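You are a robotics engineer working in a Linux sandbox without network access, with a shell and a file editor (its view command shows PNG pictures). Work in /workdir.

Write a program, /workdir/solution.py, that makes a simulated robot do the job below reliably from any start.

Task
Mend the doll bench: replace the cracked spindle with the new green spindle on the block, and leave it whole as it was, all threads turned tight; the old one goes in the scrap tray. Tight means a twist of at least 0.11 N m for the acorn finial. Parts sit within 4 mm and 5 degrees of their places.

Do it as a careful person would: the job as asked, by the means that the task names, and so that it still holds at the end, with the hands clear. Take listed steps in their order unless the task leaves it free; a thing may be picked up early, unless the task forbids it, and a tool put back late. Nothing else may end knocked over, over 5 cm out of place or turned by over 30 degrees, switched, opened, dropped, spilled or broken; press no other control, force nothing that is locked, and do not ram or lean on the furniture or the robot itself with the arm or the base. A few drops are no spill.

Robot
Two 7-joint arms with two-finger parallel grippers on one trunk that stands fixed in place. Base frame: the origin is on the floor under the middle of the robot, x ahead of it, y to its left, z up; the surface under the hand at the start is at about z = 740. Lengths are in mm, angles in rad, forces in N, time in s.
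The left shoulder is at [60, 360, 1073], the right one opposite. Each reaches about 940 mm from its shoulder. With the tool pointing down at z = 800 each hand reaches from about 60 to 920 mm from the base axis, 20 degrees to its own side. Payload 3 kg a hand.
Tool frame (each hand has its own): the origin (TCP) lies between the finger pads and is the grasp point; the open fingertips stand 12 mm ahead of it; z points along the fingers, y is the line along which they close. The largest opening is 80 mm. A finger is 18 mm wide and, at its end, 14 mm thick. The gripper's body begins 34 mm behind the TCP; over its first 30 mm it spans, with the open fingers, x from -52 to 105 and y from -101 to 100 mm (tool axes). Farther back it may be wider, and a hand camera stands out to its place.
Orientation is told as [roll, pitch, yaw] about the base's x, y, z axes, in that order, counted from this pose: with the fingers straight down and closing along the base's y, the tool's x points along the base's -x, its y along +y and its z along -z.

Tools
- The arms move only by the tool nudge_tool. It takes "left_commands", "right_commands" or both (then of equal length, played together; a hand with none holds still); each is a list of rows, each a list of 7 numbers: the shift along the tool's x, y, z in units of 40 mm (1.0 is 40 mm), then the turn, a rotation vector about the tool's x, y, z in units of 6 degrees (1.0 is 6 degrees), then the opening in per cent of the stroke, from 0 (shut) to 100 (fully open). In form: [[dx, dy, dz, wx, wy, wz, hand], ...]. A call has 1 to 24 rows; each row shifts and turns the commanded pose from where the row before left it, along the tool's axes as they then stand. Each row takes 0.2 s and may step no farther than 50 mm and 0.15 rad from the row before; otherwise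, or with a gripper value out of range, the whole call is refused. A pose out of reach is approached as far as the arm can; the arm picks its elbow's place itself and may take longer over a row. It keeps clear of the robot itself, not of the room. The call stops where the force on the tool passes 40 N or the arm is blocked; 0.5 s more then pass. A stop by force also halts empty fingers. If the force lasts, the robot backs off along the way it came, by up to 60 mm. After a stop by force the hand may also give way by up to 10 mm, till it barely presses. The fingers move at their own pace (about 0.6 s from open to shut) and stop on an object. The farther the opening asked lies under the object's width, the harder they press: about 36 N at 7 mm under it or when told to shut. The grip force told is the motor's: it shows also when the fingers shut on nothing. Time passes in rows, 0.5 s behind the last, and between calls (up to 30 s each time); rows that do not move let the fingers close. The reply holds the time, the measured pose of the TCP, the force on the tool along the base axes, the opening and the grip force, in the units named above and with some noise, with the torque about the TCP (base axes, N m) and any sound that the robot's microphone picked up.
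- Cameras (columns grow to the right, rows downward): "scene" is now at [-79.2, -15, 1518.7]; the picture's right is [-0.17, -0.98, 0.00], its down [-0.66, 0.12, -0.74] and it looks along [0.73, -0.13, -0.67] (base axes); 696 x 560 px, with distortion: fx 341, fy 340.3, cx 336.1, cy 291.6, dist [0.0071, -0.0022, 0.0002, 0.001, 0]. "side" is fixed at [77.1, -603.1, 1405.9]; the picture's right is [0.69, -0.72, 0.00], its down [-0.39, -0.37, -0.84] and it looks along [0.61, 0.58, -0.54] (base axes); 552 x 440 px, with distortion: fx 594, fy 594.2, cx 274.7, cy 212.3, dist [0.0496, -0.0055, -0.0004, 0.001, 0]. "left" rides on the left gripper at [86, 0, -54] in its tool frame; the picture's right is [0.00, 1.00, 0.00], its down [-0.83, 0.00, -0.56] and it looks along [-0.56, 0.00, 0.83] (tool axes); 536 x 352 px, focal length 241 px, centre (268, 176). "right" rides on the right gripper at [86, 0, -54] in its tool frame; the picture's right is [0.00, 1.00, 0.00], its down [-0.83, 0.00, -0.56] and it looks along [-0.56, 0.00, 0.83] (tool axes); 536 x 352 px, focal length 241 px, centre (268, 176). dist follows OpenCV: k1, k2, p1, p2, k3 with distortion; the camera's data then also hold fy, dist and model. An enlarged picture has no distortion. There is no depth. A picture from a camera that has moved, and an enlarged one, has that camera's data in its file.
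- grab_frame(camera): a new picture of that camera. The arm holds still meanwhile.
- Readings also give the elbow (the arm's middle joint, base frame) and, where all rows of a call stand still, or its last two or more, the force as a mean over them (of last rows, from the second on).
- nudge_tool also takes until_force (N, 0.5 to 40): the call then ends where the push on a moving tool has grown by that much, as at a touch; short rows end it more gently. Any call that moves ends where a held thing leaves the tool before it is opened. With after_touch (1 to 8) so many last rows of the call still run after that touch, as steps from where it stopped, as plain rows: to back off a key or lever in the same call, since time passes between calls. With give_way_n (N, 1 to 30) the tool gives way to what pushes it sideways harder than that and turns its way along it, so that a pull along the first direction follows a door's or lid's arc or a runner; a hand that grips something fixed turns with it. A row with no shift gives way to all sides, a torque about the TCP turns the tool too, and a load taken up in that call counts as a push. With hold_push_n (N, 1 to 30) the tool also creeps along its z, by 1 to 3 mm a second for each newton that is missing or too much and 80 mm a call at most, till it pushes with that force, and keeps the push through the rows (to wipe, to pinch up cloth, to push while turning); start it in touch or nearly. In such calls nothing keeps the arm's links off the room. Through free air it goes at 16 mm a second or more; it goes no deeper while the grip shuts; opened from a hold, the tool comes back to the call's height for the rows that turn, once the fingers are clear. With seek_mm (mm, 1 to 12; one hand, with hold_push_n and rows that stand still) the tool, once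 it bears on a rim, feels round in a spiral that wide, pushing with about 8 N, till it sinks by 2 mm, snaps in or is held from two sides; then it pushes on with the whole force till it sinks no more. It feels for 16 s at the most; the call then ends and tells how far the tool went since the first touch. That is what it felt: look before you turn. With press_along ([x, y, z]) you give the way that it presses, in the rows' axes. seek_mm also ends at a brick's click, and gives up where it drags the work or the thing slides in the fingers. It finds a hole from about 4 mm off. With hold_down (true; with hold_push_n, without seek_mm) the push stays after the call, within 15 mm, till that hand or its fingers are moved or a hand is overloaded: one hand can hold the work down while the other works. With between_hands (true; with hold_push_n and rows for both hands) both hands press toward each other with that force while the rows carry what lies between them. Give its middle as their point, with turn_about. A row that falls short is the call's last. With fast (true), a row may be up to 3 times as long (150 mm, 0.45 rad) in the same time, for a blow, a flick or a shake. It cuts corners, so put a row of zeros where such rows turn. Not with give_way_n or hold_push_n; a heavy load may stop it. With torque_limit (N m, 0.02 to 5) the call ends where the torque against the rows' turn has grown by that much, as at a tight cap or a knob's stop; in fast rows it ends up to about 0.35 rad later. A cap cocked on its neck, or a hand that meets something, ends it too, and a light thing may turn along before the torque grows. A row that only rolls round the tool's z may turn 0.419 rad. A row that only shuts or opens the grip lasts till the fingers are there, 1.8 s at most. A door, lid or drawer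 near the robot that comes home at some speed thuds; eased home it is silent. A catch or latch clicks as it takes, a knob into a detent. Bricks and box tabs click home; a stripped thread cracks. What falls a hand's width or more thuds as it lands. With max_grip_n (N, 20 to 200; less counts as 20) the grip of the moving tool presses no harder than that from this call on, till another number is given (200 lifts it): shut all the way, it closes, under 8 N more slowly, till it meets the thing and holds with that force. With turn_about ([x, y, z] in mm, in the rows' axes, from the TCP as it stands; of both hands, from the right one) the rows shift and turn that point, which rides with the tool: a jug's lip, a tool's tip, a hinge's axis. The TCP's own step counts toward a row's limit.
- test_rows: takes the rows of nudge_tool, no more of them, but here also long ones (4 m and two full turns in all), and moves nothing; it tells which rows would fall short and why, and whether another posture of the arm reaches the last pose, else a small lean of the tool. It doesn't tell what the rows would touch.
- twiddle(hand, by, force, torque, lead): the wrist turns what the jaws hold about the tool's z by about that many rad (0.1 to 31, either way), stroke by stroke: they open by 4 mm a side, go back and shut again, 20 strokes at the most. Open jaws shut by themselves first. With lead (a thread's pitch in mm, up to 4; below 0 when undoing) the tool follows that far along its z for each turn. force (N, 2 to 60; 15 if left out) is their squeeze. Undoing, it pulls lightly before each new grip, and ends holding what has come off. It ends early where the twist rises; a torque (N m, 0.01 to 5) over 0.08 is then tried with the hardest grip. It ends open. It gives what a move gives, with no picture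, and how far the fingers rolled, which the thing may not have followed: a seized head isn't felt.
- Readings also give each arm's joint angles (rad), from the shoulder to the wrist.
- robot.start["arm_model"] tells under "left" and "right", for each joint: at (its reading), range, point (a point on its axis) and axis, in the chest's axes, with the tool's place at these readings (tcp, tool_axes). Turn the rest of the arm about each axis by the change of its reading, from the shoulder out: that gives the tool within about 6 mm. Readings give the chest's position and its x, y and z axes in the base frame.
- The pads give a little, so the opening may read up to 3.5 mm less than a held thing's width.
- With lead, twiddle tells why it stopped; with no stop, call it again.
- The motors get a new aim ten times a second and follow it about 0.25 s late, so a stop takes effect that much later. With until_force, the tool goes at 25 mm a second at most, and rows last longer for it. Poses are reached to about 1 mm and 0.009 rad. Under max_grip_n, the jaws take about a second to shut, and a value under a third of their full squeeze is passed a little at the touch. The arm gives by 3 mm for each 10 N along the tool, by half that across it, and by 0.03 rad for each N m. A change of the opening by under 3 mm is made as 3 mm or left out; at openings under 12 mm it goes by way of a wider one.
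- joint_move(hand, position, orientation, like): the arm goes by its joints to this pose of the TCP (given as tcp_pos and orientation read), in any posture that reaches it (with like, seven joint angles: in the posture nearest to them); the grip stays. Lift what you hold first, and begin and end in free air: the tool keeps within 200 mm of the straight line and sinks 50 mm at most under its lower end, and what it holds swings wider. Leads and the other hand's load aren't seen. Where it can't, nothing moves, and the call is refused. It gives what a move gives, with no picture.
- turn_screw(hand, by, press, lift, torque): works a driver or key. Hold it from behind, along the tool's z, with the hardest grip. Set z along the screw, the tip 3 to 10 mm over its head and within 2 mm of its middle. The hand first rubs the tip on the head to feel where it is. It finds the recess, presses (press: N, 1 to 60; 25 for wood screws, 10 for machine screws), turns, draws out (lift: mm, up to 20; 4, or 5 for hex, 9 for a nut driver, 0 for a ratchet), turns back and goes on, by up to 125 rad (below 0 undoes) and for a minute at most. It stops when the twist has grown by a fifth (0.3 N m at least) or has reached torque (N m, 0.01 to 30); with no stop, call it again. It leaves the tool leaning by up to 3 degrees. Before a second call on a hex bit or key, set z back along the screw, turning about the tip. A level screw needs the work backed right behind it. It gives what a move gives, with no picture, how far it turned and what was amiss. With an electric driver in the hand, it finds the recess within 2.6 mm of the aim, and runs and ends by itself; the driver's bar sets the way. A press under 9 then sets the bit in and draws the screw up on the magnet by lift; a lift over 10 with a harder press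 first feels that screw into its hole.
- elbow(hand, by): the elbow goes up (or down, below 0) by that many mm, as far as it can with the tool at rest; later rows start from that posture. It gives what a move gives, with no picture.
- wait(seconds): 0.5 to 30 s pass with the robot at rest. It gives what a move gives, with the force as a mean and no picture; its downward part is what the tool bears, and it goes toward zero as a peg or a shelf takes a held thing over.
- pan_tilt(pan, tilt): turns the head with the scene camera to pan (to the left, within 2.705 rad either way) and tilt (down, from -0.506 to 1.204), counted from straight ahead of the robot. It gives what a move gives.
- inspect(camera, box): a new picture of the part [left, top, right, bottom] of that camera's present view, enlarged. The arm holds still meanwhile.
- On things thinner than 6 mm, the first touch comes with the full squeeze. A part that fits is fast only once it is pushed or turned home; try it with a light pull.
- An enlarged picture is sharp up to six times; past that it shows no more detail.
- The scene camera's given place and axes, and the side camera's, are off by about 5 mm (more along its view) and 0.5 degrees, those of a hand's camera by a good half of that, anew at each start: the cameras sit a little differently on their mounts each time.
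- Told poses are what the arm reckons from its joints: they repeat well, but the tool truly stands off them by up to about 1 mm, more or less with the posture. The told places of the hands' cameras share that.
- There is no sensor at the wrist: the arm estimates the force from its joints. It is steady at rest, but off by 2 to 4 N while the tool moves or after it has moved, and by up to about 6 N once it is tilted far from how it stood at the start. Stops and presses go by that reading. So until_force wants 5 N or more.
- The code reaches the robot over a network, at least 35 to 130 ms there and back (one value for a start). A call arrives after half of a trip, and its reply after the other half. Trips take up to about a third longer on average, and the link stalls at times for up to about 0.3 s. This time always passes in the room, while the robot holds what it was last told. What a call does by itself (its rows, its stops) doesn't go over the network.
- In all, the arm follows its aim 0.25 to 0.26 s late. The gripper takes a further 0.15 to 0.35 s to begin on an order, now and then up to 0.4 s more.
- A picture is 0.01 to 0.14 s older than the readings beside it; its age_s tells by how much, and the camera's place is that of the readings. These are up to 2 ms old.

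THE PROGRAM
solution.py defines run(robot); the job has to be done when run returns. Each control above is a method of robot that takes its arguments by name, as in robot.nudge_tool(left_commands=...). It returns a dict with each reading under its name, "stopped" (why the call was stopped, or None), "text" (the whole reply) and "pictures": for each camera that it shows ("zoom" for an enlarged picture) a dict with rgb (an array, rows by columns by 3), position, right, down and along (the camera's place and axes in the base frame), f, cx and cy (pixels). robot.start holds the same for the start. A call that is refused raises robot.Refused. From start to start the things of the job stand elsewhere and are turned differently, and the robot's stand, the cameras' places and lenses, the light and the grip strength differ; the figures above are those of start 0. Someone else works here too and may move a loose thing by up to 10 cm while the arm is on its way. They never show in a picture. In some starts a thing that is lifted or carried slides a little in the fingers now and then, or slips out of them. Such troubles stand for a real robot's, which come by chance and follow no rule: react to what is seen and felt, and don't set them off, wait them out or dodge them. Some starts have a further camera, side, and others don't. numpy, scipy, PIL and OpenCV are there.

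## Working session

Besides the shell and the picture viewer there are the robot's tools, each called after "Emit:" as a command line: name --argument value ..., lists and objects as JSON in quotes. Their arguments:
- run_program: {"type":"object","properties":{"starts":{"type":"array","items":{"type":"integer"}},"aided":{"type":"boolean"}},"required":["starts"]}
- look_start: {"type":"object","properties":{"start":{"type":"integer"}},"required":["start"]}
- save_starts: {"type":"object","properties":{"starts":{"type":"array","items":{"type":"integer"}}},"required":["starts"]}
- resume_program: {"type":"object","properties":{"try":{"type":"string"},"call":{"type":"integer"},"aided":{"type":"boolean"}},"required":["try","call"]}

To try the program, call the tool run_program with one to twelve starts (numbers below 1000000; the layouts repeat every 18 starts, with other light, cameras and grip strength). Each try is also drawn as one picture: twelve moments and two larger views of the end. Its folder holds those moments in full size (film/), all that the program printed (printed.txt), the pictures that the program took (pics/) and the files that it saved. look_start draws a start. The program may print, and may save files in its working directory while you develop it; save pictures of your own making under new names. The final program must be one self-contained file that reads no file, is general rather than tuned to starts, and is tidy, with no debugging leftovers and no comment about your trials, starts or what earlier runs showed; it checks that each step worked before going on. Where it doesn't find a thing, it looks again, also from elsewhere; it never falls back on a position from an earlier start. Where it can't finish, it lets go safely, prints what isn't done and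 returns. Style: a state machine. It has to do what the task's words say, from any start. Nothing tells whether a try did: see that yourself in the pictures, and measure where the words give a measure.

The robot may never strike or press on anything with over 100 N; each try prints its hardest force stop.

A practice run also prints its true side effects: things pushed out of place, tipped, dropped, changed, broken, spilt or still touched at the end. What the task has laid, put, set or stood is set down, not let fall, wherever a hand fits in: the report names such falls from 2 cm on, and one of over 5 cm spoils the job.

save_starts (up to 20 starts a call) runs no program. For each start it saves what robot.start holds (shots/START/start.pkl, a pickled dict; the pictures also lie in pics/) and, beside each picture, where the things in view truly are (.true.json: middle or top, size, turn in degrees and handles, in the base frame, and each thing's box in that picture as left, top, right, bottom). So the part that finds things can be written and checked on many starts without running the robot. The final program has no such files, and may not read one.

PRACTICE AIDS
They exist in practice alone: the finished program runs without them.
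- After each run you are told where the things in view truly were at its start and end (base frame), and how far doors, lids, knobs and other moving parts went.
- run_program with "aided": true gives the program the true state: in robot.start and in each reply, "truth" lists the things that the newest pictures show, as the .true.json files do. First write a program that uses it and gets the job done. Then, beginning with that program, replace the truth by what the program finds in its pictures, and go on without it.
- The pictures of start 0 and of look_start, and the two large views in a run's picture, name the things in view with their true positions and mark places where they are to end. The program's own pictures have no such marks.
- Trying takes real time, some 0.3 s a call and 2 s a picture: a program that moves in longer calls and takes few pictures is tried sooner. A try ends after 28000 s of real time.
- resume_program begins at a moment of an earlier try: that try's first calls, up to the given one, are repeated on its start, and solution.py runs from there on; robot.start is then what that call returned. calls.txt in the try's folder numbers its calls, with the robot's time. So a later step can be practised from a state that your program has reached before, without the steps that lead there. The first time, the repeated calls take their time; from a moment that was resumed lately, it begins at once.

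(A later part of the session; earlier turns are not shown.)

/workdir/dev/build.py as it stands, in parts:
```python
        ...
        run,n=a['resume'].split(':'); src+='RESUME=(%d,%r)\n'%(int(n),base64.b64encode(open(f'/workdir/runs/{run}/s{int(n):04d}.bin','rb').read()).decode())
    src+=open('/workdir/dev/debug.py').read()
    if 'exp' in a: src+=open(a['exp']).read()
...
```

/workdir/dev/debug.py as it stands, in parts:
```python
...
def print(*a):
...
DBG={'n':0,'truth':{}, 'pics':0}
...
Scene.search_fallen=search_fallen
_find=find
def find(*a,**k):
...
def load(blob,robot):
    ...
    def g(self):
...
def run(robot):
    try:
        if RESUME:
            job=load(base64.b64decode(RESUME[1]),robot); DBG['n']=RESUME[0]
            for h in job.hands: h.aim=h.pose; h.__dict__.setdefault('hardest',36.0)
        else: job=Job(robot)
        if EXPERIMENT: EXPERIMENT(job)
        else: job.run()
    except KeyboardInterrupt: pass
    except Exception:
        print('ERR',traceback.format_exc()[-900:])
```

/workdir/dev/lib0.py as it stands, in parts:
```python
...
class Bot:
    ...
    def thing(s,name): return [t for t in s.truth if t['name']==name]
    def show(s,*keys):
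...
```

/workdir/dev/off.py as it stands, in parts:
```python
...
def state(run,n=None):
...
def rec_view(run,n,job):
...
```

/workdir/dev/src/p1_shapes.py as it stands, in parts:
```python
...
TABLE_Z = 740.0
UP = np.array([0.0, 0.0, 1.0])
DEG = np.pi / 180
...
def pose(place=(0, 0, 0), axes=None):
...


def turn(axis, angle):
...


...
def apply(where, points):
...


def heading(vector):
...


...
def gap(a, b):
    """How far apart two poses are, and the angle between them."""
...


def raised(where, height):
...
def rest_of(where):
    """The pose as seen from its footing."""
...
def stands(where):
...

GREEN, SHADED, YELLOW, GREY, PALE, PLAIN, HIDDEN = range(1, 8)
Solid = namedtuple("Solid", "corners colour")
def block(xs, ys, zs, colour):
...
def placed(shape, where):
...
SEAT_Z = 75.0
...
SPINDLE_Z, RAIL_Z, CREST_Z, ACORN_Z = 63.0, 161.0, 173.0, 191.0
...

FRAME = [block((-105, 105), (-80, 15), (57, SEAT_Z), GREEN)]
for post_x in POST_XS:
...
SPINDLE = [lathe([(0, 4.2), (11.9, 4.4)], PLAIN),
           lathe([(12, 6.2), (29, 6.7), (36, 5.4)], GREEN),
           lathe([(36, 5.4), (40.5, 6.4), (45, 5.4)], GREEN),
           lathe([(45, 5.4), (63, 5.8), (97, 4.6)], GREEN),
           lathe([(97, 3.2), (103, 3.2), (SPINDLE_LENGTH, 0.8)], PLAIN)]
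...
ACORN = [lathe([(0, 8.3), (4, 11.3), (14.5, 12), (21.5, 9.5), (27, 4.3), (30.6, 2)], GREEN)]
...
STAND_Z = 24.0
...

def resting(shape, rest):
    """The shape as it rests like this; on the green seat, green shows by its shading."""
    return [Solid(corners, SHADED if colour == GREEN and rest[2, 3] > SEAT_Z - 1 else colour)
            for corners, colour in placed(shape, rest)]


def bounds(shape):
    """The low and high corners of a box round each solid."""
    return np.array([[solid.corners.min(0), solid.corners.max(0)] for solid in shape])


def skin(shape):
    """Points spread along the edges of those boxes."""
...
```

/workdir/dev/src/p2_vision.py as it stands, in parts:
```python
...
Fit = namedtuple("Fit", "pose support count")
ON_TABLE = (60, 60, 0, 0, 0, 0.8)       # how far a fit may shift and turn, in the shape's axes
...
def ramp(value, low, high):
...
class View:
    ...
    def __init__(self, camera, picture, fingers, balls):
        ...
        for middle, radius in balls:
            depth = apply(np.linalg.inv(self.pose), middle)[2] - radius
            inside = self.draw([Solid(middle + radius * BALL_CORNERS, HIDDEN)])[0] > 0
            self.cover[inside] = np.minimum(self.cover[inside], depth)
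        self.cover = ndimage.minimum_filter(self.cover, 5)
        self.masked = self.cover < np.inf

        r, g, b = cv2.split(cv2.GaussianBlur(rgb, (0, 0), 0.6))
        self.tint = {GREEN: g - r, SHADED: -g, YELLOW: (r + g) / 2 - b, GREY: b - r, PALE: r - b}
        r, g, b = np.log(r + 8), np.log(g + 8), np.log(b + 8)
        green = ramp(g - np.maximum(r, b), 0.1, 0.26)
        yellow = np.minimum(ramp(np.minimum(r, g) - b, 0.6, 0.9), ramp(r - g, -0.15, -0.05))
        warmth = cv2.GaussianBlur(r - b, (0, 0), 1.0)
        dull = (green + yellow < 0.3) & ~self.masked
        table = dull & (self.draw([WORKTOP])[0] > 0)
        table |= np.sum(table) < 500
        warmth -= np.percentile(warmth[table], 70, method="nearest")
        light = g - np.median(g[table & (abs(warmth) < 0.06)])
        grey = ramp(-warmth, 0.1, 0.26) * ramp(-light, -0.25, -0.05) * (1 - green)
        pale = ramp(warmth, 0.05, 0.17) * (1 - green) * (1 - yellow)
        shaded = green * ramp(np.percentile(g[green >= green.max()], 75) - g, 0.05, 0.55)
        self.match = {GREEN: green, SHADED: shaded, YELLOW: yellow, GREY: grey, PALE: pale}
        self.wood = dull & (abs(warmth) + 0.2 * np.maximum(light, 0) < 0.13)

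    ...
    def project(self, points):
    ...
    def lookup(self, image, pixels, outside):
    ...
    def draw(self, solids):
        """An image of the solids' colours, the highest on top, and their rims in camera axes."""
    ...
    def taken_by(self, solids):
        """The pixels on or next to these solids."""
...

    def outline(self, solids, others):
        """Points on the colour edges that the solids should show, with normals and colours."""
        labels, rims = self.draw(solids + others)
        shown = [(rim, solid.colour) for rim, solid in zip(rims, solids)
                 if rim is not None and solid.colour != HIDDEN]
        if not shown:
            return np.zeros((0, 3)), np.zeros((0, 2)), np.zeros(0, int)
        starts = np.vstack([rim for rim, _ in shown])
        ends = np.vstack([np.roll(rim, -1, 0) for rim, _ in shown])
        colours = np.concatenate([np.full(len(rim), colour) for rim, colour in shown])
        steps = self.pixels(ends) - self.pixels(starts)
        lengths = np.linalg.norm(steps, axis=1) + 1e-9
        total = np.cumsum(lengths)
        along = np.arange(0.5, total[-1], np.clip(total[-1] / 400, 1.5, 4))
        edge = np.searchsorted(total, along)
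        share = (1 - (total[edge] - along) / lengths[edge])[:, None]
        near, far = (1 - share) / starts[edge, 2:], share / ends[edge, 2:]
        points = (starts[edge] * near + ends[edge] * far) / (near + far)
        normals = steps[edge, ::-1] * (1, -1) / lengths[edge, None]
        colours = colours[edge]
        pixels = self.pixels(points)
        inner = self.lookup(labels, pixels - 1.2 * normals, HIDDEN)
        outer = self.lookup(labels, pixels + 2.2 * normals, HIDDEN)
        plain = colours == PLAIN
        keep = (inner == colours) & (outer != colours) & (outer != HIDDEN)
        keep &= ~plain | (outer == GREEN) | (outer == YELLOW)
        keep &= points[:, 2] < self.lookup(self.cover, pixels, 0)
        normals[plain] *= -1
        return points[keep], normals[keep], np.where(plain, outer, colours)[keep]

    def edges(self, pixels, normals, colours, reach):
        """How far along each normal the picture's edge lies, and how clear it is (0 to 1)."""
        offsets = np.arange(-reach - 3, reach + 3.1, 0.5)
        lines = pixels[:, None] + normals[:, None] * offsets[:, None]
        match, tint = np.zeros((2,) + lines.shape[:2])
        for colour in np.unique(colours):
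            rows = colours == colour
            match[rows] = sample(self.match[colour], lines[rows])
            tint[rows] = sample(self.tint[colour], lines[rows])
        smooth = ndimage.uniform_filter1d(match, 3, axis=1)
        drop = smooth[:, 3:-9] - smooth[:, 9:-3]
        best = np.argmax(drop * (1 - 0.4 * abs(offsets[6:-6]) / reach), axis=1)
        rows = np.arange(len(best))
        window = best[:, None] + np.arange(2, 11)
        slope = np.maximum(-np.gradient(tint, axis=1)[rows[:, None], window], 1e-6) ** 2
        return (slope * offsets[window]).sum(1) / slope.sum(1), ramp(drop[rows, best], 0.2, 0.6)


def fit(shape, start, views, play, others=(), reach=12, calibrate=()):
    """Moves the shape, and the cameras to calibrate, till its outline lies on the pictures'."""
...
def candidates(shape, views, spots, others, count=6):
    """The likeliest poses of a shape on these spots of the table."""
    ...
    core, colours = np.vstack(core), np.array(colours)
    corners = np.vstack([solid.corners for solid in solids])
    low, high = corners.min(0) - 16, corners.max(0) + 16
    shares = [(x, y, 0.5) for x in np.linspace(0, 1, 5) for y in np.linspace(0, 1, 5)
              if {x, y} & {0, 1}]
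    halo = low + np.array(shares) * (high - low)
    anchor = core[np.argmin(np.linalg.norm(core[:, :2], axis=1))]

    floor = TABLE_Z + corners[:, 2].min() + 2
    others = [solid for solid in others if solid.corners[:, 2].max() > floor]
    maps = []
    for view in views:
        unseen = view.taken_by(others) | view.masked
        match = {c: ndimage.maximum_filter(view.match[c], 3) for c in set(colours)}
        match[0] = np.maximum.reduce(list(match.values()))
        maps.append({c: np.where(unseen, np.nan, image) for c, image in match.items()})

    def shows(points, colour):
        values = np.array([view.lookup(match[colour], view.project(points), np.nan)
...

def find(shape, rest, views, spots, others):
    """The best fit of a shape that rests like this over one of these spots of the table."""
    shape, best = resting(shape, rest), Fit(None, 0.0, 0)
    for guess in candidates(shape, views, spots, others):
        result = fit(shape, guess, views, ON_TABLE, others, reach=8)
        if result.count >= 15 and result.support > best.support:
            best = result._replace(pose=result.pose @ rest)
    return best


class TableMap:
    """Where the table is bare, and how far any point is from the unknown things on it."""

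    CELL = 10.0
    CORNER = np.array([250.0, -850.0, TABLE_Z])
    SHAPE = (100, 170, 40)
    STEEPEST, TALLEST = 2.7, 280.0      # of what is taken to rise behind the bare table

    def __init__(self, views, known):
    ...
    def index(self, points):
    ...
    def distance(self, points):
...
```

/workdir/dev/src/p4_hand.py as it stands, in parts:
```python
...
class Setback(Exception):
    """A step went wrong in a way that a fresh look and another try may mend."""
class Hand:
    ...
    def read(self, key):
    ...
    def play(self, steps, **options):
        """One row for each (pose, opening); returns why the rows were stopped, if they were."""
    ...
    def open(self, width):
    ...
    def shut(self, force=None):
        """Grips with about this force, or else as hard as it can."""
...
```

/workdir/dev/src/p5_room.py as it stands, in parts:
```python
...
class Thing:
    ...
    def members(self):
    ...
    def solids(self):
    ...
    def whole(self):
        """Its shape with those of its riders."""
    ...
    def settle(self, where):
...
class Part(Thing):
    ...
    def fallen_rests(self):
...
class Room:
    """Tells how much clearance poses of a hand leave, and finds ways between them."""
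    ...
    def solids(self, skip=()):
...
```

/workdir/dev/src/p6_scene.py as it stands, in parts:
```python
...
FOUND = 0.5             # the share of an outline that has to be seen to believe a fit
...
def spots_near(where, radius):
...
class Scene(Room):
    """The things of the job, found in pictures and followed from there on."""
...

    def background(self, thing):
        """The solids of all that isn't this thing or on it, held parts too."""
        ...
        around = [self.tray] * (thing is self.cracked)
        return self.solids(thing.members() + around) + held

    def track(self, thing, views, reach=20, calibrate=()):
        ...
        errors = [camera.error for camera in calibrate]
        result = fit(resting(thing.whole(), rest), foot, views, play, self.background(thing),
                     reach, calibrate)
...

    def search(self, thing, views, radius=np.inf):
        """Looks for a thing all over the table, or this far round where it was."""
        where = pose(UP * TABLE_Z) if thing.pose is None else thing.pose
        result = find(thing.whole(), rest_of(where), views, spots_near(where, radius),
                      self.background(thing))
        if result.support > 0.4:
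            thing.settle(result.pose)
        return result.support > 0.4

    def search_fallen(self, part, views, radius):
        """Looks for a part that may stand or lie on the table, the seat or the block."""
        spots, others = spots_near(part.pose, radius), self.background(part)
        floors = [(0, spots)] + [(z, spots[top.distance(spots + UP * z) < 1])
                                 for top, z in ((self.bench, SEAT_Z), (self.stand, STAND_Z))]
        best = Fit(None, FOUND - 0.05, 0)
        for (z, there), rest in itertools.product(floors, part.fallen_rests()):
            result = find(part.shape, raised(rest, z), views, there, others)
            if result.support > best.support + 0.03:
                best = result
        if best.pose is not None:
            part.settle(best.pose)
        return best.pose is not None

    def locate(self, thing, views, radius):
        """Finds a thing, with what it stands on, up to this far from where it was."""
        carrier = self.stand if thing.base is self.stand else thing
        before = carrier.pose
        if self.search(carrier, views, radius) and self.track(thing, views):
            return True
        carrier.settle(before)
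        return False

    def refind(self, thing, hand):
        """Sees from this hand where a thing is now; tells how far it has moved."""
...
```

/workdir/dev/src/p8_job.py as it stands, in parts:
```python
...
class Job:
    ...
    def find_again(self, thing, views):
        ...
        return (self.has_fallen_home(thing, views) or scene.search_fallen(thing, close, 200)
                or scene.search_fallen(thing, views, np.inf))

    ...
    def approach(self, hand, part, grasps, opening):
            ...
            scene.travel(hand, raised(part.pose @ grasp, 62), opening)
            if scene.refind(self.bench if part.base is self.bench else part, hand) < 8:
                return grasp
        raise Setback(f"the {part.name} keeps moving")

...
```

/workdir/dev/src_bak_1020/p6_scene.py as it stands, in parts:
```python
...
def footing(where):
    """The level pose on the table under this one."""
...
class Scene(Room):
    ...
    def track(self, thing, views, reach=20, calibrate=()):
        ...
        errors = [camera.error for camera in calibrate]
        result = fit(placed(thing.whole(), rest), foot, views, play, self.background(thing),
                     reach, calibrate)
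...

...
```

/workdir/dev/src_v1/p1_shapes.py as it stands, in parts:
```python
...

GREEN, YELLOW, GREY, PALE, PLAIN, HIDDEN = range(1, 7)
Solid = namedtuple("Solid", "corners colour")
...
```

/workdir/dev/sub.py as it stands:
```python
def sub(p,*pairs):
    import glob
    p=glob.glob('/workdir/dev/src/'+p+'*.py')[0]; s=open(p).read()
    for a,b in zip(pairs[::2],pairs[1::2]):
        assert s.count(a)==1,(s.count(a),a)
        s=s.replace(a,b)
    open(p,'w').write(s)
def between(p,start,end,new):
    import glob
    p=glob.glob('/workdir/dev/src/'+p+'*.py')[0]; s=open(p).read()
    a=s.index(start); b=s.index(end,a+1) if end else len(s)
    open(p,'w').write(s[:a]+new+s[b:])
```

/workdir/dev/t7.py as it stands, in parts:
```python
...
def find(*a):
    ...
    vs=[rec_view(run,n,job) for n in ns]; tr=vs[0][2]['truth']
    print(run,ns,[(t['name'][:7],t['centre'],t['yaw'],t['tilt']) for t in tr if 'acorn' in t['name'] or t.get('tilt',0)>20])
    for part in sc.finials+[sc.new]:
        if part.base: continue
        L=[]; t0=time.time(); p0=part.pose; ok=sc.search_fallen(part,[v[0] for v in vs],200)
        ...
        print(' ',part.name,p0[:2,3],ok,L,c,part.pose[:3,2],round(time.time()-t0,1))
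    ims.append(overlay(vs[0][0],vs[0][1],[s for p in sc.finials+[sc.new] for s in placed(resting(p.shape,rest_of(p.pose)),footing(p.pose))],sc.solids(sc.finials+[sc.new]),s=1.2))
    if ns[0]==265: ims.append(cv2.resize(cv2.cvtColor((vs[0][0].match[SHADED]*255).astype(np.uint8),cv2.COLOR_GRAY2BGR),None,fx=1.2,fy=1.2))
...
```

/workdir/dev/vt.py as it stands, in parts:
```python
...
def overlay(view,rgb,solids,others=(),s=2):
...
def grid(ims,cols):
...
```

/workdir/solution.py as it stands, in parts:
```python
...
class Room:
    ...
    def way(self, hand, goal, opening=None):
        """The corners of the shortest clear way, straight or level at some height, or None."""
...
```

View /workdir/pics/show.png

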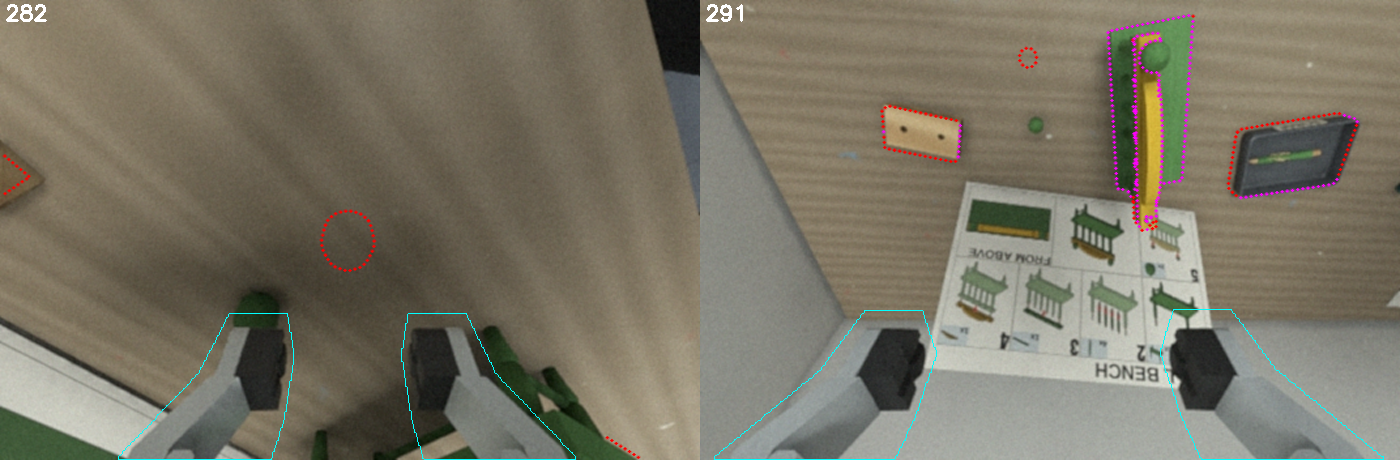

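```bash
cd /workdir && sed -i 's/        if part.base: continue/        if part.base: continue\n        if part.pose is None: part.pose=pose((650,-250,740))/' dev/t7.py && python3 dev/t7.py | sed -E 's/(, 0){3,}/../g'
```

```text
043_start1016 (265, 266) [('green s', [657.0, -308.0, 746.0], -108.0, 92), ('acorn f', [526.0, -402.0, 756.0], 98.0, 0), ('acorn f', [607.0, -174.0, 832.0], 7.0, 0), ('cracked', [719.0, 134.0, 750.0], -54.0, 92)]
  finial [ 560. -460.] True [99, 30, 28, 72, 82, 82, 72, 41, 79..] [ 524.58 -402.13  755.3 ] [-0.  0.  1.] 0.8
  finial [ 607.36 -172.92] False [23, 30, 28, 26, 24, 23, 25, 27, 20, 17, 24, 12, 23, 17, 18, 29, 16, 18..] [ 607.36 -172.92  830.3 ] [0. 0. 1.] 1.6
  new spindle [ 650. -250.] True [70, 72, 25, 22, 0, 0] [ 620.   -299.13  794.  ] [-0. -0.  1.] 0.5
043_start1016 (262, 263, 264) [('green s', [657.0, -308.0, 746.0], -108.0, 92), ('acorn f', [526.0, -402.0, 756.0], 98.0, 0), ('acorn f', [607.0, -174.0, 832.0], 7.0, 0), ('cracked', [719.0, 134.0, 750.0], -54.0, 92)]
  finial [ 560. -460.] True [99, 63, 67, 69, 78, 71, 69, 60, 75..] [ 524.67 -402.62  755.3 ] [-0.  0.  1.] 1.1
  finial [ 607.36 -172.92] True [52, 42, 63, 66, 69, 60, 30, 34, 57, 47, 48, 43, 45, 42, 40, 44, 40, 45..] [ 599.22 -190.77  750.97] [-0.08 -0.94 -0.34] 2.2
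  new spindle [ 650. -250.] True [77, 76, 51, 23, 0, 0] [ 619.97 -298.52  794.  ] [-0. -0.  1.] 0.7
044_start1016 (186,) [('acorn f', [577.0, -434.0, 751.0], -35.0, 110), ('acorn f', [600.0, -320.0, 756.0], -143.0, 0), ('cracked', [719.0, 134.0, 750.0], -54.0, 92)]
  finial [ 580. -440.] True [55, 34, 58, 51, 55, 40, 24, 26, 90..] [ 575.31 -432.04  750.97] [ 0.13  0.93 -0.34] 0.2
  finial [ 599.64 -320.07] False [0..] [ 599.64 -320.07  755.3 ] [0. 0. 1.] 0.1
044_start1016 (189,) [('acorn f', [600.0, -320.0, 756.0], -143.0, 0), ('cracked', [719.0, 134.0, 750.0], -54.0, 92)]
  finial [ 577. -434.] False [0..] [ 577.  -434.   755.3] [0. 0. 1.] 0.1
  finial [ 599.64 -320.07] True [99, 60, 75, 59, 52, 51, 73, 51, 43..] [ 599.57 -319.71  755.3 ] [0. 0. 1.] 0.6
```

View /workdir/pics/show.png

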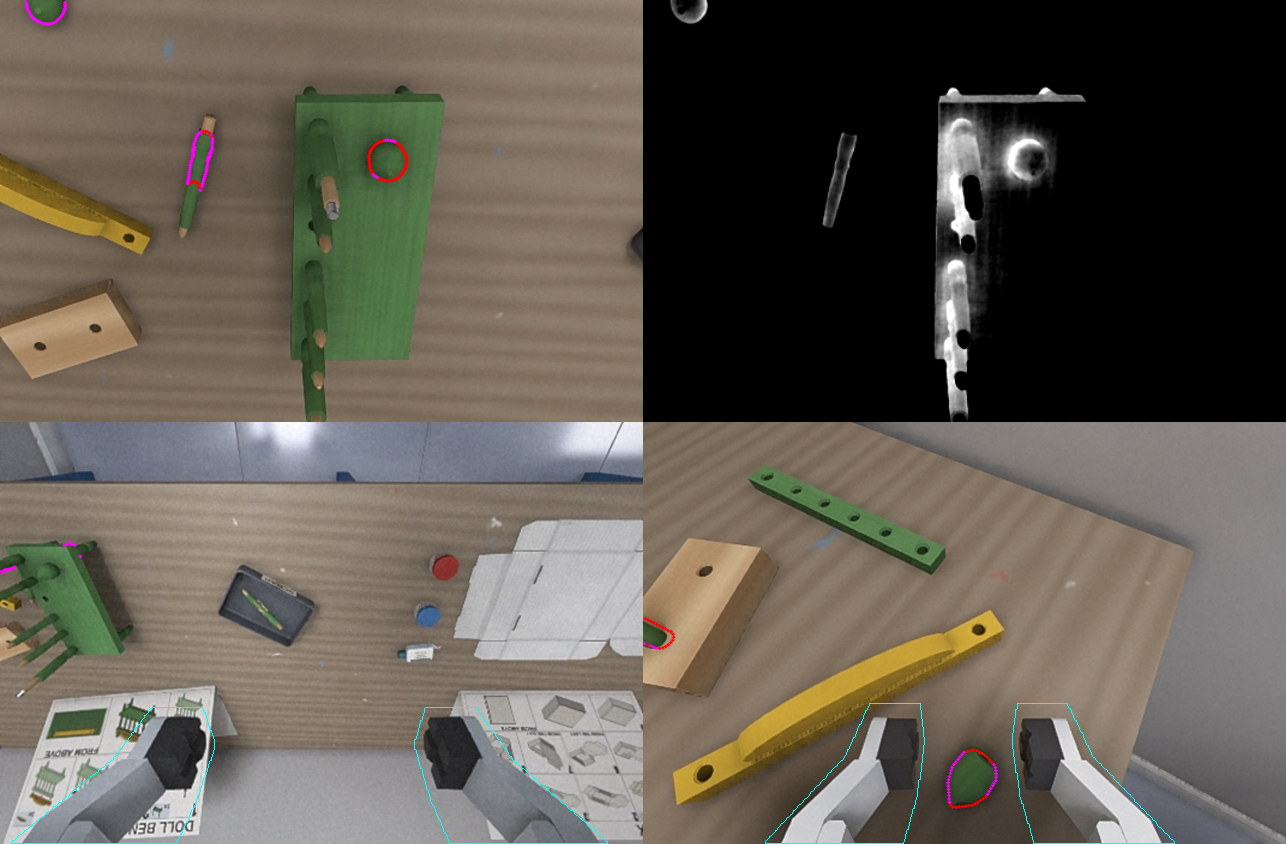

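```bash
cd /workdir && cat > /tmp/ed.py <<'EOF'
exec(open('/workdir/dev/sub.py').read())
sub('p2','''    def outline(self, solids, others):''','''    def overlap(self, solids, others):
        """Pixels that both the solids and their patch of colour cover, and that either does."""
        colour = min(solid.colour for solid in solids)
        free = ~self.taken_by(others) & ~self.masked
        drawn, seen = self.draw(solids)[0] == colour, (self.match[colour] > 0.5) & free
        patches, _ = ndimage.label(seen)
        seen = np.isin(patches, patches[drawn & seen])
        return np.sum(drawn & seen), np.sum(drawn & free | seen) + 0.15 * np.sum(drawn & ~free)

    def outline(self, solids, others):''',
'''        shaded = green * ramp(np.percentile(g[green >= green.max()], 75) - g, 0.05, 0.55)
''','''        shaded = green * ramp(np.percentile(g[green >= green.max()], 75) - g, 0.15, 0.35)
        shaded = green * ndimage.grey_closing(shaded, int(self.focal / 40))
''',
'''    floor = TABLE_Z + corners[:, 2].min() + 2
    others = [solid for solid in others if solid.corners[:, 2].max() > floor]
''','')
between('p2','def find(shape','class TableMap','''def find(shape, views, spots, others):
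    """Fits of a shape to whatever looks like it on these spots of the table."""
    fits = [fit(shape, guess, views, ON_TABLE, others, reach=8)
            for guess in candidates(shape, views, spots, others)]
    return [result for result in fits if result.count >= 15]


''')
between('p6','    def search(','    def locate','''    def search(self, thing, views, radius=np.inf):
        """Looks for a thing all over the table, or this far round where it was."""
        where = pose(UP * TABLE_Z) if thing.pose is None else thing.pose
        fits = find(placed(thing.whole(), rest_of(where)), views, spots_near(where, radius),
                    self.background(thing))
        best = max(fits, key=lambda result: result.support, default=Fit(None, 0, 0))
        if best.support > 0.4:
            thing.settle(best.pose @ rest_of(where))
        return best.support > 0.4

    def search_fallen(self, part, views, radius):
        """Looks for a part that may stand or lie on the table, the block or the seat."""
        spots = spots_near(part.pose, radius)
        floors = np.max([z * (top.distance(spots + UP * z) < 1)
                         for top, z in ((self.stand, STAND_Z), (self.bench, SEAT_Z))], axis=0)
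        best, most = None, FOUND
        for floor, rest in itertools.product(np.unique(floors), part.fallen_rests()):
            shape = placed(part.shape, raised(rest, floor))
            if floor == SEAT_Z:
                shape = [Solid(corners, SHADED if colour == GREEN else colour) for corners, colour in shape]
            others = [solid for solid in self.background(part) if solid.corners[:, 2].max() > TABLE_Z + floor + 1]
            for result in find(shape, views, spots[floors == floor], others):
                both, either = np.sum([view.overlap(placed(shape, result.pose), others) for view in views], 0)
                score = 0.7 * both / (either + 1) + 0.3 * result.support
                if score > most + 0.01:
                    best, most = result.pose @ raised(rest, floor), score
        if best is not None:
            part.settle(best)
        return best is not None

''')
sub('p6','fit(resting(thing.whole(), rest), foot','fit(placed(thing.whole(), rest), foot')
between('p1','\n\ndef resting','\n\ndef bounds','')
EOF
python3 /tmp/ed.py && python3 - <<'EOF'
s=open('/workdir/dev/t7.py').read()
a=s.index('_f=find'); b=s.index('ims=[]')
s=s[:a]+'''import inspect as _i
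_s=open('/workdir/dev/src/p6_scene.py').read(); _s=_s[_s.index('    def search_fallen'):_s.index('    def locate')]
_s=_s.replace("                if score > most","                L.append((int(score*100),int(100*both/(either+1)),int(result.support*100),int(floor),'U' if stands(rest) else int(heading((result.pose@rest)[:3,2])/DEG))); L.sort(key=lambda x:-x[0]); del L[5:]\\n                if score > most")
exec('class X:\\n'+_s); Scene.search_fallen=X.search_fallen
'''+s[b:].replace("placed(resting(p.shape,rest_of(p.pose)),footing(p.pose))","p.solids()").replace("    print(run,ns,[","    0 and print(run,ns,[")
open('/workdir/dev/t7.py','w').write(s)
EOF
python3 dev/t7.py | sed 's/, /,/g'
```

```text
  finial [ 560. -460.] True [(91,87,99,0,'U'),(85,86,82,0,-36),(85,86,82,0,-29),(83,85,79,0,119),(80,83,72,0,3)] [ 524.58 -402.13  755.3 ] [-0.  0.  1.] 0.9
  finial [ 607.36 -172.92] False [(36,42,20,75,-13),(36,41,23,75,1),(31,39,11,75,175),(31,35,22,75,35),(31,36,20,75,37)] [ 607.36 -172.92  830.3 ] [0. 0. 1.] 1.9
  new spindle [ 650. -250.] True [(68,66,72,0,-15),(61,61,60,0,165),(52,44,70,0,'U'),(46,50,36,75,-3),(37,40,31,0,165)] [ 655.3  -308.52  745.9 ] [ 0.96 -0.27 -0.03] 0.6
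  finial [ 560. -460.] True [(74,63,99,0,'U'),(62,56,78,0,-49),(61,57,69,0,-62),(61,56,71,0,-22),(60,56,71,0,-23)] [ 524.67 -402.62  755.3 ] [-0.  0.  1.] 1.4
  finial [ 607.36 -172.92] False [(38,33,49,75,-100),(38,30,54,75,80),(37,33,45,75,-70),(37,33,48,75,-61),(36,33,43,75,-78)] [ 607.36 -172.92  830.3 ] [0. 0. 1.] 2.7
  new spindle [ 650. -250.] True [(52,41,76,0,-15),(49,39,72,0,164),(48,39,67,0,164),(47,40,64,0,-15),(46,33,77,0,'U')] [ 654.64 -308.29  745.9 ] [ 0.96 -0.27 -0.03] 0.8
  finial [ 580. -440.] True [(87,86,90,0,82),(76,83,58,0,-116),(74,83,55,0,-83),(73,82,51,0,-98),(70,76,55,0,'U')] [ 575.31 -432.04  750.97] [ 0.13  0.93 -0.34] 0.2
  finial [ 599.64 -320.07] False [] [ 599.64 -320.07  755.3 ] [0. 0. 1.] 0.1
  finial [ 577. -434.] False [] [ 577.  -434.   755.3] [0. 0. 1.] 0.1
  finial [ 599.64 -320.07] True [(93,90,99,0,'U'),(93,90,99,0,'U'),(82,85,75,0,-133),(81,85,73,0,-138),(81,84,73,0,45)] [ 599.57 -319.71  755.3 ] [0. 0. 1.] 0.6
```

```bash
cd /workdir && cat > dev/t8.py <<'EOF'
exec(open('/workdir/dev/off.py').read())
job=state('041_start1016',175); sc=job.scene
vs=[rec_view('043_start1016',n,job) for n in (265,266)]
sc.new.pose=pose((650,-250,740)); sc.search_fallen(sc.new,[v[0] for v in vs],200)
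ims=[]
for v,rgb,r in vs:
    for p in (sc.finials[1],sc.new):
        c=v.project(apply(p.pose,p.skin.mean(0))).astype(int)
        a=overlay(v,rgb,p.solids(),sc.solids([p]),s=2); m=(v.match[SHADED if p is not sc.new else GREEN]*255).astype(np.uint8)
        o=v.taken_by([s for s in sc.solids([p]) if s.corners[:,2].max()>816])
        m=cv2.resize(np.dstack([m,m,np.maximum(m,o*90).astype(np.uint8)]),None,fx=2,fy=2)
        for im in (a,m): ims.append(np.pad(im,((130,130),(130,130),(0,0)))[2*c[1]:2*c[1]+260,2*c[0]:2*c[0]+260])
cv2.imwrite('/workdir/pics/show.png',grid(ims,4))
EOF
python3 dev/t8.py
```

```text
(no output)
```

View /workdir/pics/show.png

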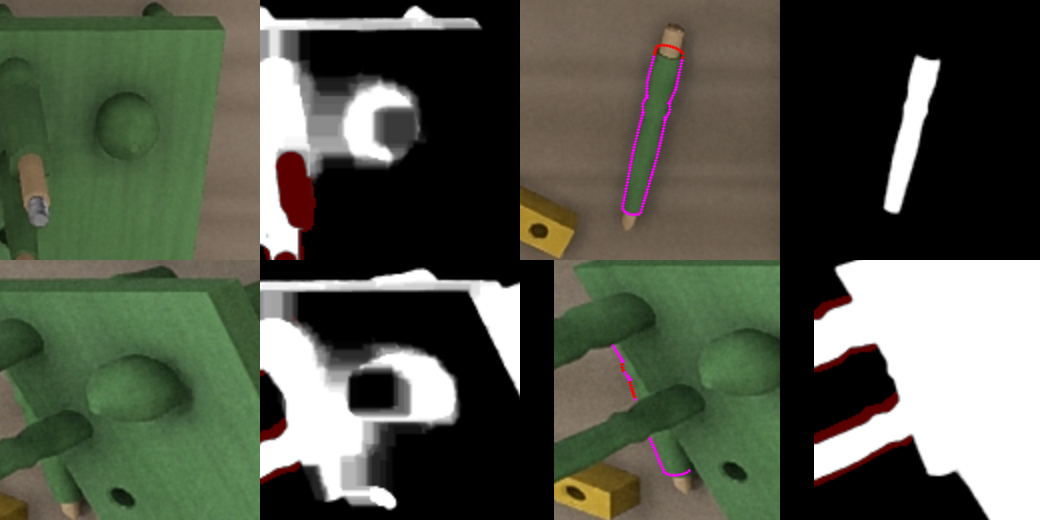

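```bash
cd /workdir && cat > /tmp/ed.py <<'EOF'
exec(open('/workdir/dev/sub.py').read())
sub('p2','''        shaded = green * ramp(np.percentile(g[green >= green.max()], 75) - g, 0.15, 0.35)
        shaded = green * ndimage.grey_closing(shaded, int(self.focal / 40))
''','''        relief = ndimage.gaussian_gradient_magnitude(g, 1.0)
        shaded = green * ndimage.grey_closing(ramp(relief, 0.015, 0.035), int(self.focal / 18))
        self.tint[SHADED] = g
''','SHADED: -g, ','',
'''        smooth = ndimage.uniform_filter1d(match, 3, axis=1)
        drop = smooth[:, 3:-9] - smooth[:, 9:-3]
''','''        shaded = colours == SHADED
        tint[shaded] = -np.cumsum(abs(np.gradient(tint[shaded], axis=1)), axis=1)
        match[shaded] = 5 * tint[shaded]
        smooth = ndimage.uniform_filter1d(match, 3, axis=1)
        drop = smooth[:, 3:-9] - smooth[:, 9:-3]
''',
'''        return np.sum(drawn & seen), np.sum(drawn & free | seen) + 0.15 * np.sum(drawn & ~free)
''','''        seen = ndimage.binary_dilation(seen) & free
        return np.sum(drawn & seen), np.sum(drawn & free | seen) + 0.15 * np.sum(drawn & ~free)
''')
EOF
python3 /tmp/ed.py; python3 dev/t7.py | sed 's/, /,/g'; python3 dev/t8.py
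```

```text
  finial [ 560. -460.] True [(97,97,99,0,'U'),(89,92,82,0,-36),(89,92,82,0,-29),(86,90,79,0,119),(83,88,72,0,-105)] [ 524.58 -402.13  755.3 ] [-0.  0.  1.] 0.9
  finial [ 607.36 -172.92] False [(28,28,28,0,-168),(27,26,30,0,-167),(25,26,24,0,-161),(25,24,26,0,-155),(24,24,26,0,-48)] [ 607.36 -172.92  830.3 ] [0. 0. 1.] 1.9
  new spindle [ 650. -250.] True [(76,78,72,0,-15),(66,68,60,0,165),(55,48,70,0,'U'),(40,44,31,0,165),(38,42,28,0,-15)] [ 655.3  -308.52  745.9 ] [ 0.96 -0.27 -0.03] 0.8
  finial [ 560. -460.] True [(89,85,99,0,'U'),(75,74,78,0,-49),(74,75,69,0,-62),(73,74,71,0,-22),(72,73,71,0,-23)] [ 524.67 -402.62  755.3 ] [-0.  0.  1.] 1.6
  finial [ 607.36 -172.92] False [(36,34,39,0,179),(35,32,42,0,-176),(34,33,37,0,-172),(33,27,47,0,'U'),(32,28,42,0,179)] [ 607.36 -172.92  830.3 ] [0. 0. 1.] 3.1
  new spindle [ 650. -250.] True [(71,69,76,0,-15),(66,63,72,0,164),(64,63,67,0,164),(64,64,64,0,-15),(56,47,77,0,'U')] [ 654.64 -308.29  745.9 ] [ 0.96 -0.27 -0.03] 1.2
  finial [ 580. -440.] True [(88,87,90,0,82),(77,85,58,0,-116),(76,85,55,0,-83),(74,84,51,0,-98),(69,74,55,0,'U')] [ 575.31 -432.04  750.97] [ 0.13  0.93 -0.34] 0.3
  finial [ 599.64 -320.07] False [] [ 599.64 -320.07  755.3 ] [0. 0. 1.] 0.1
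  finial [ 577. -434.] False [] [ 577.  -434.   755.3] [0. 0. 1.] 0.1
  finial [ 599.64 -320.07] True [(98,97,99,0,'U'),(97,95,99,0,'U'),(85,89,75,0,-133),(84,88,73,0,-138),(82,86,73,0,45)] [ 599.57 -319.71  755.3 ] [0. 0. 1.] 0.6
```

View /workdir/pics/show.png

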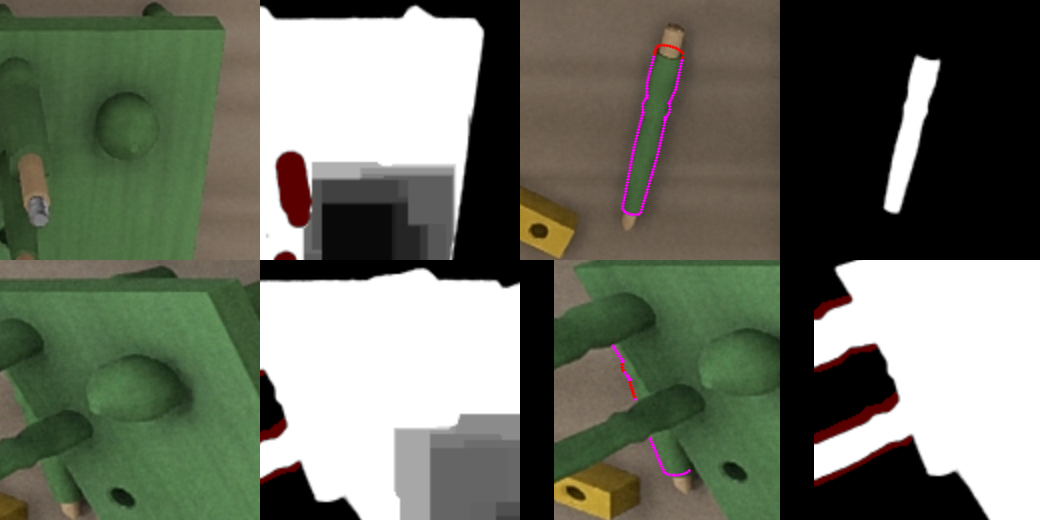

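```bash
cd /workdir && cat > /tmp/ed.py <<'EOF'
exec(open('/workdir/dev/sub.py').read())
sub('p1','GREEN, SHADED, YELLOW, GREY, PALE, PLAIN, HIDDEN = range(1, 8)','GREEN, YELLOW, GREY, PALE, PLAIN, HIDDEN = range(1, 7)',
'''FRAME = [block(''','''SEAT_TOP = block((-102, 102), (-77, 12), (SEAT_Z, SEAT_Z), GREEN)
FRAME = [block(''')
sub('p2','''        relief = ndimage.gaussian_gradient_magnitude(g, 1.0)
        shaded = green * ndimage.grey_closing(ramp(relief, 0.015, 0.035), int(self.focal / 18))
        self.tint[SHADED] = g
''','''        self.light = light
''','SHADED: shaded, ','',
'''        shaded = colours == SHADED
        tint[shaded] = -np.cumsum(abs(np.gradient(tint[shaded], axis=1)), axis=1)
        match[shaded] = 5 * tint[shaded]
''','',
'''    def edges(self,''','''    def relief(self, solids, shifts, within):
        """For each shift of the solids, the share of their outline where the brightness changes."""
        points, normals, _ = self.outline(solids, [])
        pixels = self.project(apply(self.pose, points) + shifts[:, None])
        x, y = (self.lookup(ndimage.gaussian_filter(self.light, 1, order), pixels, 0)
                for order in ((0, 1), (1, 0)))
        across = abs(x * normals[:, 0] + y * normals[:, 1]) - abs(x * normals[:, 1] - y * normals[:, 0])
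        counted = self.lookup(within & ~self.masked, pixels, False)
        return (ramp(across, 0.005, 0.025) * counted).sum(1) / ((0.7 * counted + 0.3).sum(1) + 1)

    def edges(self,''')
between('p6','    def search_fallen(','    def locate','''    def search_fallen(self, part, views, radius):
        """Looks for a part that may stand or lie on the table or the block."""
        spots = spots_near(part.pose, radius)
        floors = STAND_Z * (self.stand.distance(spots) < 1)
        best, most = None, FOUND
        for floor, rest in itertools.product(np.unique(floors), part.fallen_rests()):
            shape = placed(part.shape, raised(rest, floor))
            others = self.background(part, [self.stand] if floor else [])
            for result in find(shape, views, spots[floors == floor], others):
                both, either = np.sum([view.overlap(placed(shape, result.pose), others) for view in views], 0)
                score = 0.7 * both / (either + 1) + 0.3 * result.support
                if score > most + 0.01:
                    best, most = result.pose @ raised(rest, floor), score
        if best is not None:
            part.settle(best)
        return best is not None

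    def search_seat(self, part, views):
        """Looks for a part on the seat, where green on green shows only by its shading."""
        bench, others = self.bench.pose, self.background(part)
        others = [solid for solid in others if solid.corners[:, 2].max() > TABLE_Z + SEAT_Z + 1]
        tops = [(view.draw(placed([SEAT_TOP], bench))[0] > 0) & ~view.taken_by(others) for view in views]
        shifts = np.mgrid[-100:101:2, -34:34:1.5, 0:1].reshape(3, -1).T @ bench[:3, :3].T
        best, most = None, FOUND
        yaws = np.arange(0, 360, 360 if part.shape is ACORN else 3) * DEG
        for rest, yaw in itertools.product(part.fallen_rests()[part.shape is SPINDLE:], yaws):
            where = bench @ pose((0, -45, SEAT_Z)) @ turn("z", yaw) @ rest
            scores = np.mean([view.relief(placed(part.shape, where), shifts, top)
                              for view, top in zip(views, tops)], 0)
            if scores.max() > most:
                best, most = pose(shifts[scores.argmax()]) @ where, scores.max()
        if best is not None:
            part.settle(best)
        return best is not None

''')
sub('p6','''    def background(self, thing):''','''    def background(self, thing, skip=()):''',
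'''self.solids(thing.members() + around) + held''','''self.solids([*thing.members(), *around, *skip]) + held''')
EOF
python3 /tmp/ed.py; cat > dev/t8.py <<'EOF'
exec(open('/workdir/dev/off.py').read())
_s=open('/workdir/dev/src/p6_scene.py').read(); _s=_s[_s.index('    def search_seat'):_s.index('    def locate')]
_s=_s.replace("            if scores.max() > most","            L.append(int(100*scores.max()))\n            if scores.max() > most")
exec('class X:\n'+_s); Scene.search_seat=X.search_seat
for ns in ((265,266),(265,),(266,)):
    job=state('041_start1016',175); sc=job.scene
    vs=[rec_view('043_start1016',n,job)[0] for n in ns]
    for p in (sc.finials[1],sc.finials[0],sc.new)[:3 if len(ns)>1 else 2]:
        L=[];t0=time.time(); ok=sc.search_seat(p,vs); print(ns,p.name,ok,L if len(L)<12 else max(L),p.pose[:3,3] if ok else '',round(time.time()-t0,1))
EOF
python3 dev/t8.py
```

```text
(265, 266) finial True [66, 54, 65, 56, 54, 57, 49, 57, 60] [ 607.36 -174.92  815.  ] 0.5
(265, 266) finial False [43, 41, 43, 43, 41, 43, 44, 41, 36]  0.5
(265, 266) new spindle False 23  14.9
(265,) finial True [66, 68, 69, 58, 57, 63, 54, 56, 63] [ 599.19 -182.1   831.2 ] 0.2
(265,) finial True [52, 61, 51, 50, 46, 54, 46, 43, 58] [ 594.97 -179.42  831.2 ] 0.2
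(266,) finial True [72, 69, 62, 63, 60, 60, 55, 64, 68] [ 607.36 -174.92  815.  ] 0.3
(266,) finial True [57, 75, 50, 37, 49, 63, 65, 60, 68] [ 594.96 -165.92  831.2 ] 0.3
```

```bash
cd /workdir && cat > /tmp/ed.py <<'EOF'
exec(open('/workdir/dev/sub.py').read())
sub('p6','-100:101:2,','-100:101:2.5,')
sub('p8','''                or scene.search_fallen(thing, views, np.inf))''','''                or thing.round and scene.search_seat(thing, close)
                or scene.search_fallen(thing, views, np.inf))''',
'''            if scene.refind(self.bench if part.base is self.bench else part, hand) < 8:
''','''            on_bench = part.pose[2, 3] > TABLE_Z + SPINDLE_Z - 1
            if scene.refind(self.bench if on_bench else part, hand) < 8:
''')
EOF
python3 /tmp/ed.py; cat > dev/drop.py <<'EOF'

_travel=Room.travel
def travel(self,hand,goal,opening=None):
    key=hand.load and (hand.load.name.split()[0],DBG['job'].state.name.lower())
    d=next((d for d in DROPS if d[:2]==key),None)
    if not d: return _travel(self,hand,goal,opening)
    DROPS.remove(d); way=self.way(hand,goal,opening)
    path=sum((hand.arm.between(a,b,30,0.14) for a,b in zip(way,way[1:]) if max(gap(a,b))>0.01),[])
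    k=max(1,int(len(path)*d[2])); path+=path[-1:]*8
    hand.play([(p,0.0) for p in path[:k]]+[(p,hand.load.width+10) for p in path[k:k+d[3]]]+[(path[k+d[3]-1],hand.load.width+10)]*3); hand.shut()
    print('ODD forced drop',key,hand.pose[:3,3]); raise Setback('dropped')
Room.travel=travel
def EXPERIMENT(job):
    DBG['job']=job; job.run()
EOF
(cat dev/drop.py; echo "DROPS=[('new','build',0.6,2),('rail','build',0.7,2),('finial','build',0.8,2),('finial','build',0.4,3)]") > dev/x6.py; python3 dev/build.py resume=041_start1016:175 exp=dev/x6.py rec=10 stop=tighten
```

```text
(no output)
```

Emit:
resume_program --try "runs/041_start1016" --call 175 --aided true

```text
start 1016: the program ran to its end; ended at 416 s after 26 calls; force stops 0; side effects: none; picture: runs/046_start1016/film.png
truly, at the start (base frame, mm): doll bench seat middle [737.0, -203.0, 841.0], turned -99.0 degrees; green spindle middle [777.0, -157.0, 857.0], turned -99.0 degrees; green spindle middle [772.0, -191.0, 857.0], turned -99.0 degrees; green spindle middle [789.0, -402.0, 806.0], turned -69.0 degrees; green spindle middle [762.0, -258.0, 857.0], turned -99.0 degrees; spindle rail middle [769.0, -207.0, 907.0], turned -99.0 degrees; yellow crest board middle [769.0, -207.0, 933.0], turned -99.0 degrees; acorn finial middle [782.0, -120.0, 946.0], turned -99.0 degrees; acorn finial middle [756.0, -294.0, 946.0], turned -99.0 degrees; cracked spindle middle [767.0, -224.0, 857.0], turned -99.0 degrees; doll scrap top [707.0, 141.0, 744.0], turned -121.0 degrees
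truly, at the end (base frame, mm): doll bench seat middle [678.0, -185.0, 841.0], turned -180.0 degrees; green spindle middle [729.0, -217.0, 857.0], turned -180.0 degrees; green spindle middle [695.0, -218.0, 857.0], turned -180.0 degrees; green spindle middle [634.0, -270.0, 746.0], turned -101.0 degrees; green spindle middle [627.0, -218.0, 857.0], turned -180.0 degrees; spindle rail middle [780.0, -559.0, 746.0], turned 180.0 degrees; yellow crest board middle [660.0, -440.0, 760.0], turned -120.0 degrees; acorn finial middle [620.0, -380.0, 756.0], turned 127.0 degrees; acorn finial middle [600.0, -320.0, 756.0], turned -143.0 degrees; cracked spindle middle [719.0, 134.0, 750.0], turned -54.0 degrees; doll scrap top [712.0, 144.0, 744.0], turned -121.0 degrees; scrap tray middle [712.0, 144.0, 756.0], turned -121.0 degrees
truly, parts that move: kit box inner wall turns from 90 (shut) to 0 (open) degrees: -0 at the start, -0 to -0 on the way, -0 at the end
Trying to fit the new spindle, the rail, the crest board and the finials: dropped.
ERR ch_fallen(thing, close, 200)                                                   ~~~~~~~~~~~~~~~~~~~^^^^^^^^^^^^^^^^^^^   File "solution.py", line 2177, in search_fallen     DBG['all']=[]; t0=time.process_time(); ok=_sf(self,thing,*a,**k); print(f"    fallen {thing.name} ok={ok} {DBG['all']} {thing.pose[:3,3]} up {thing.pose[:3,2]} cpu {time.process_time()-t0:.1f}"); return ok                                               ~~~^^^^^^^^^^^^^^^^^^^   File "solution.py", line 1023, in search_fallen     for result in find(shape, views, spots[floors == floor], others):                   ~~~~^^^^^^^^^^^^^^^^^^^^^^^^^^^^^^^^^^^^^^^^^^^^^^   File "solution.py", line 2181, in find     r=_find(*a,**k); DBG['found']=round(r.support,2); DBG.setdefault('all',[]).append(int(100*r.support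)); return r                                         ^^^^^^^^^ AttributeError: 'list' object has no attribute 'support'
```

```bash
cd /workdir && python3 - <<'EOF'
s=open('/workdir/dev/debug.py').read()
s=s.replace("DBG['found']=round(r.support,2); DBG.setdefault('all',[]).append(int(100*r.support));","DBG['found']=round(max([x.support for x in r]+[0]),2); DBG.setdefault('all',[]).append(int(100*DBG['found']));")
s=s.replace("print('ERR',traceback.format_exc()[-900:])","print('ERR T',' | '.join(l.strip() for l in traceback.format_exc().split('\\n') if l.strip(' ~^'))[-450:])")
s=s.replace("_find=find","""_ss=Scene.search_seat
def search_seat(self,thing,*a,**k):
    ok=_ss(self,thing,*a,**k); print(f"    fallen-seat {thing.name} ok={ok} {thing.pose[:3,3]} up {thing.pose[:3,2]}"); return ok
Scene.search_seat=search_seat
_find=find""",1)
open('/workdir/dev/debug.py','w').write(s)
EOF
python3 dev/build.py resume=041_start1016:175 exp=dev/x6.py rec=10 stop=tighten
```

```text
(no output)
```

Emit:
resume_program --try "runs/041_start1016" --call 175 --aided true

```text
start 1016: the program ran to its end; ended at 492 s after 101 calls; force stops 0; side effects: none; picture: runs/047_start1016/film.png
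truly, at the start (base frame, mm): doll bench seat middle [737.0, -203.0, 841.0], turned -99.0 degrees; green spindle middle [777.0, -157.0, 857.0], turned -99.0 degrees; green spindle middle [772.0, -191.0, 857.0], turned -99.0 degrees; green spindle middle [789.0, -402.0, 806.0], turned -69.0 degrees; green spindle middle [762.0, -258.0, 857.0], turned -99.0 degrees; spindle rail middle [769.0, -207.0, 907.0], turned -99.0 degrees; yellow crest board middle [769.0, -207.0, 933.0], turned -99.0 degrees; acorn finial middle [782.0, -120.0, 946.0], turned -99.0 degrees; acorn finial middle [756.0, -294.0, 946.0], turned -99.0 degrees; cracked spindle middle [767.0, -224.0, 857.0], turned -99.0 degrees; doll scrap top [707.0, 141.0, 744.0], turned -121.0 degrees
truly, at the end (base frame, mm): doll bench seat middle [678.0, -185.0, 841.0], turned -180.0 degrees; green spindle middle [729.0, -217.0, 857.0], turned -180.0 degrees; green spindle middle [695.0, -218.0, 857.0], turned -180.0 degrees; green spindle middle [616.0, -272.0, 746.0], turned -94.0 degrees; green spindle middle [627.0, -218.0, 857.0], turned -180.0 degrees; spindle rail middle [780.0, -559.0, 746.0], turned 180.0 degrees; yellow crest board middle [660.0, -440.0, 760.0], turned -120.0 degrees; acorn finial middle [620.0, -380.0, 756.0], turned 127.0 degrees; acorn finial middle [600.0, -320.0, 756.0], turned -143.0 degrees; cracked spindle middle [719.0, 134.0, 750.0], turned -54.0 degrees; doll scrap top [712.0, 144.0, 744.0], turned -121.0 degrees
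truly, parts that move: kit box inner wall turns from 90 (shut) to 0 (open) degrees: -0 at the start, -0 to -0 on the way, -0 at the end
Trying to fit the new spindle, the rail, the crest board and the finials: dropped.
Trying to fetch a part that has gone astray: the right hand has no room at [ 598. -271.  756.].
Trying to fetch a part that has gone astray: the right hand has no room at [ 599. -271.  756.].
Trying to fetch a part that has gone astray: the right hand has no room at [ 598. -271.  756.].
Trying to fetch a part that has gone astray: the right hand has no room at [ 598. -271.  756.].
Trying to fetch a part that has gone astray: the right hand has no room at [ 599. -271.  756.].
Trying to fetch a part that has gone astray: the right hand has no room at [ 599. -271.  756.].
Trying to fetch a part that has gone astray: the right hand has no room at [ 598. -271.  756.].
Trying to fetch a part that has gone astray: the right hand has no room at [ 599. -271.  756.].
Trying to fetch a part that has gone astray: the right hand has no room at [ 599. -271.  756.].
Trying to fetch a part that has gone astray: the right hand has no room at [ 599. -271.  756.].
```

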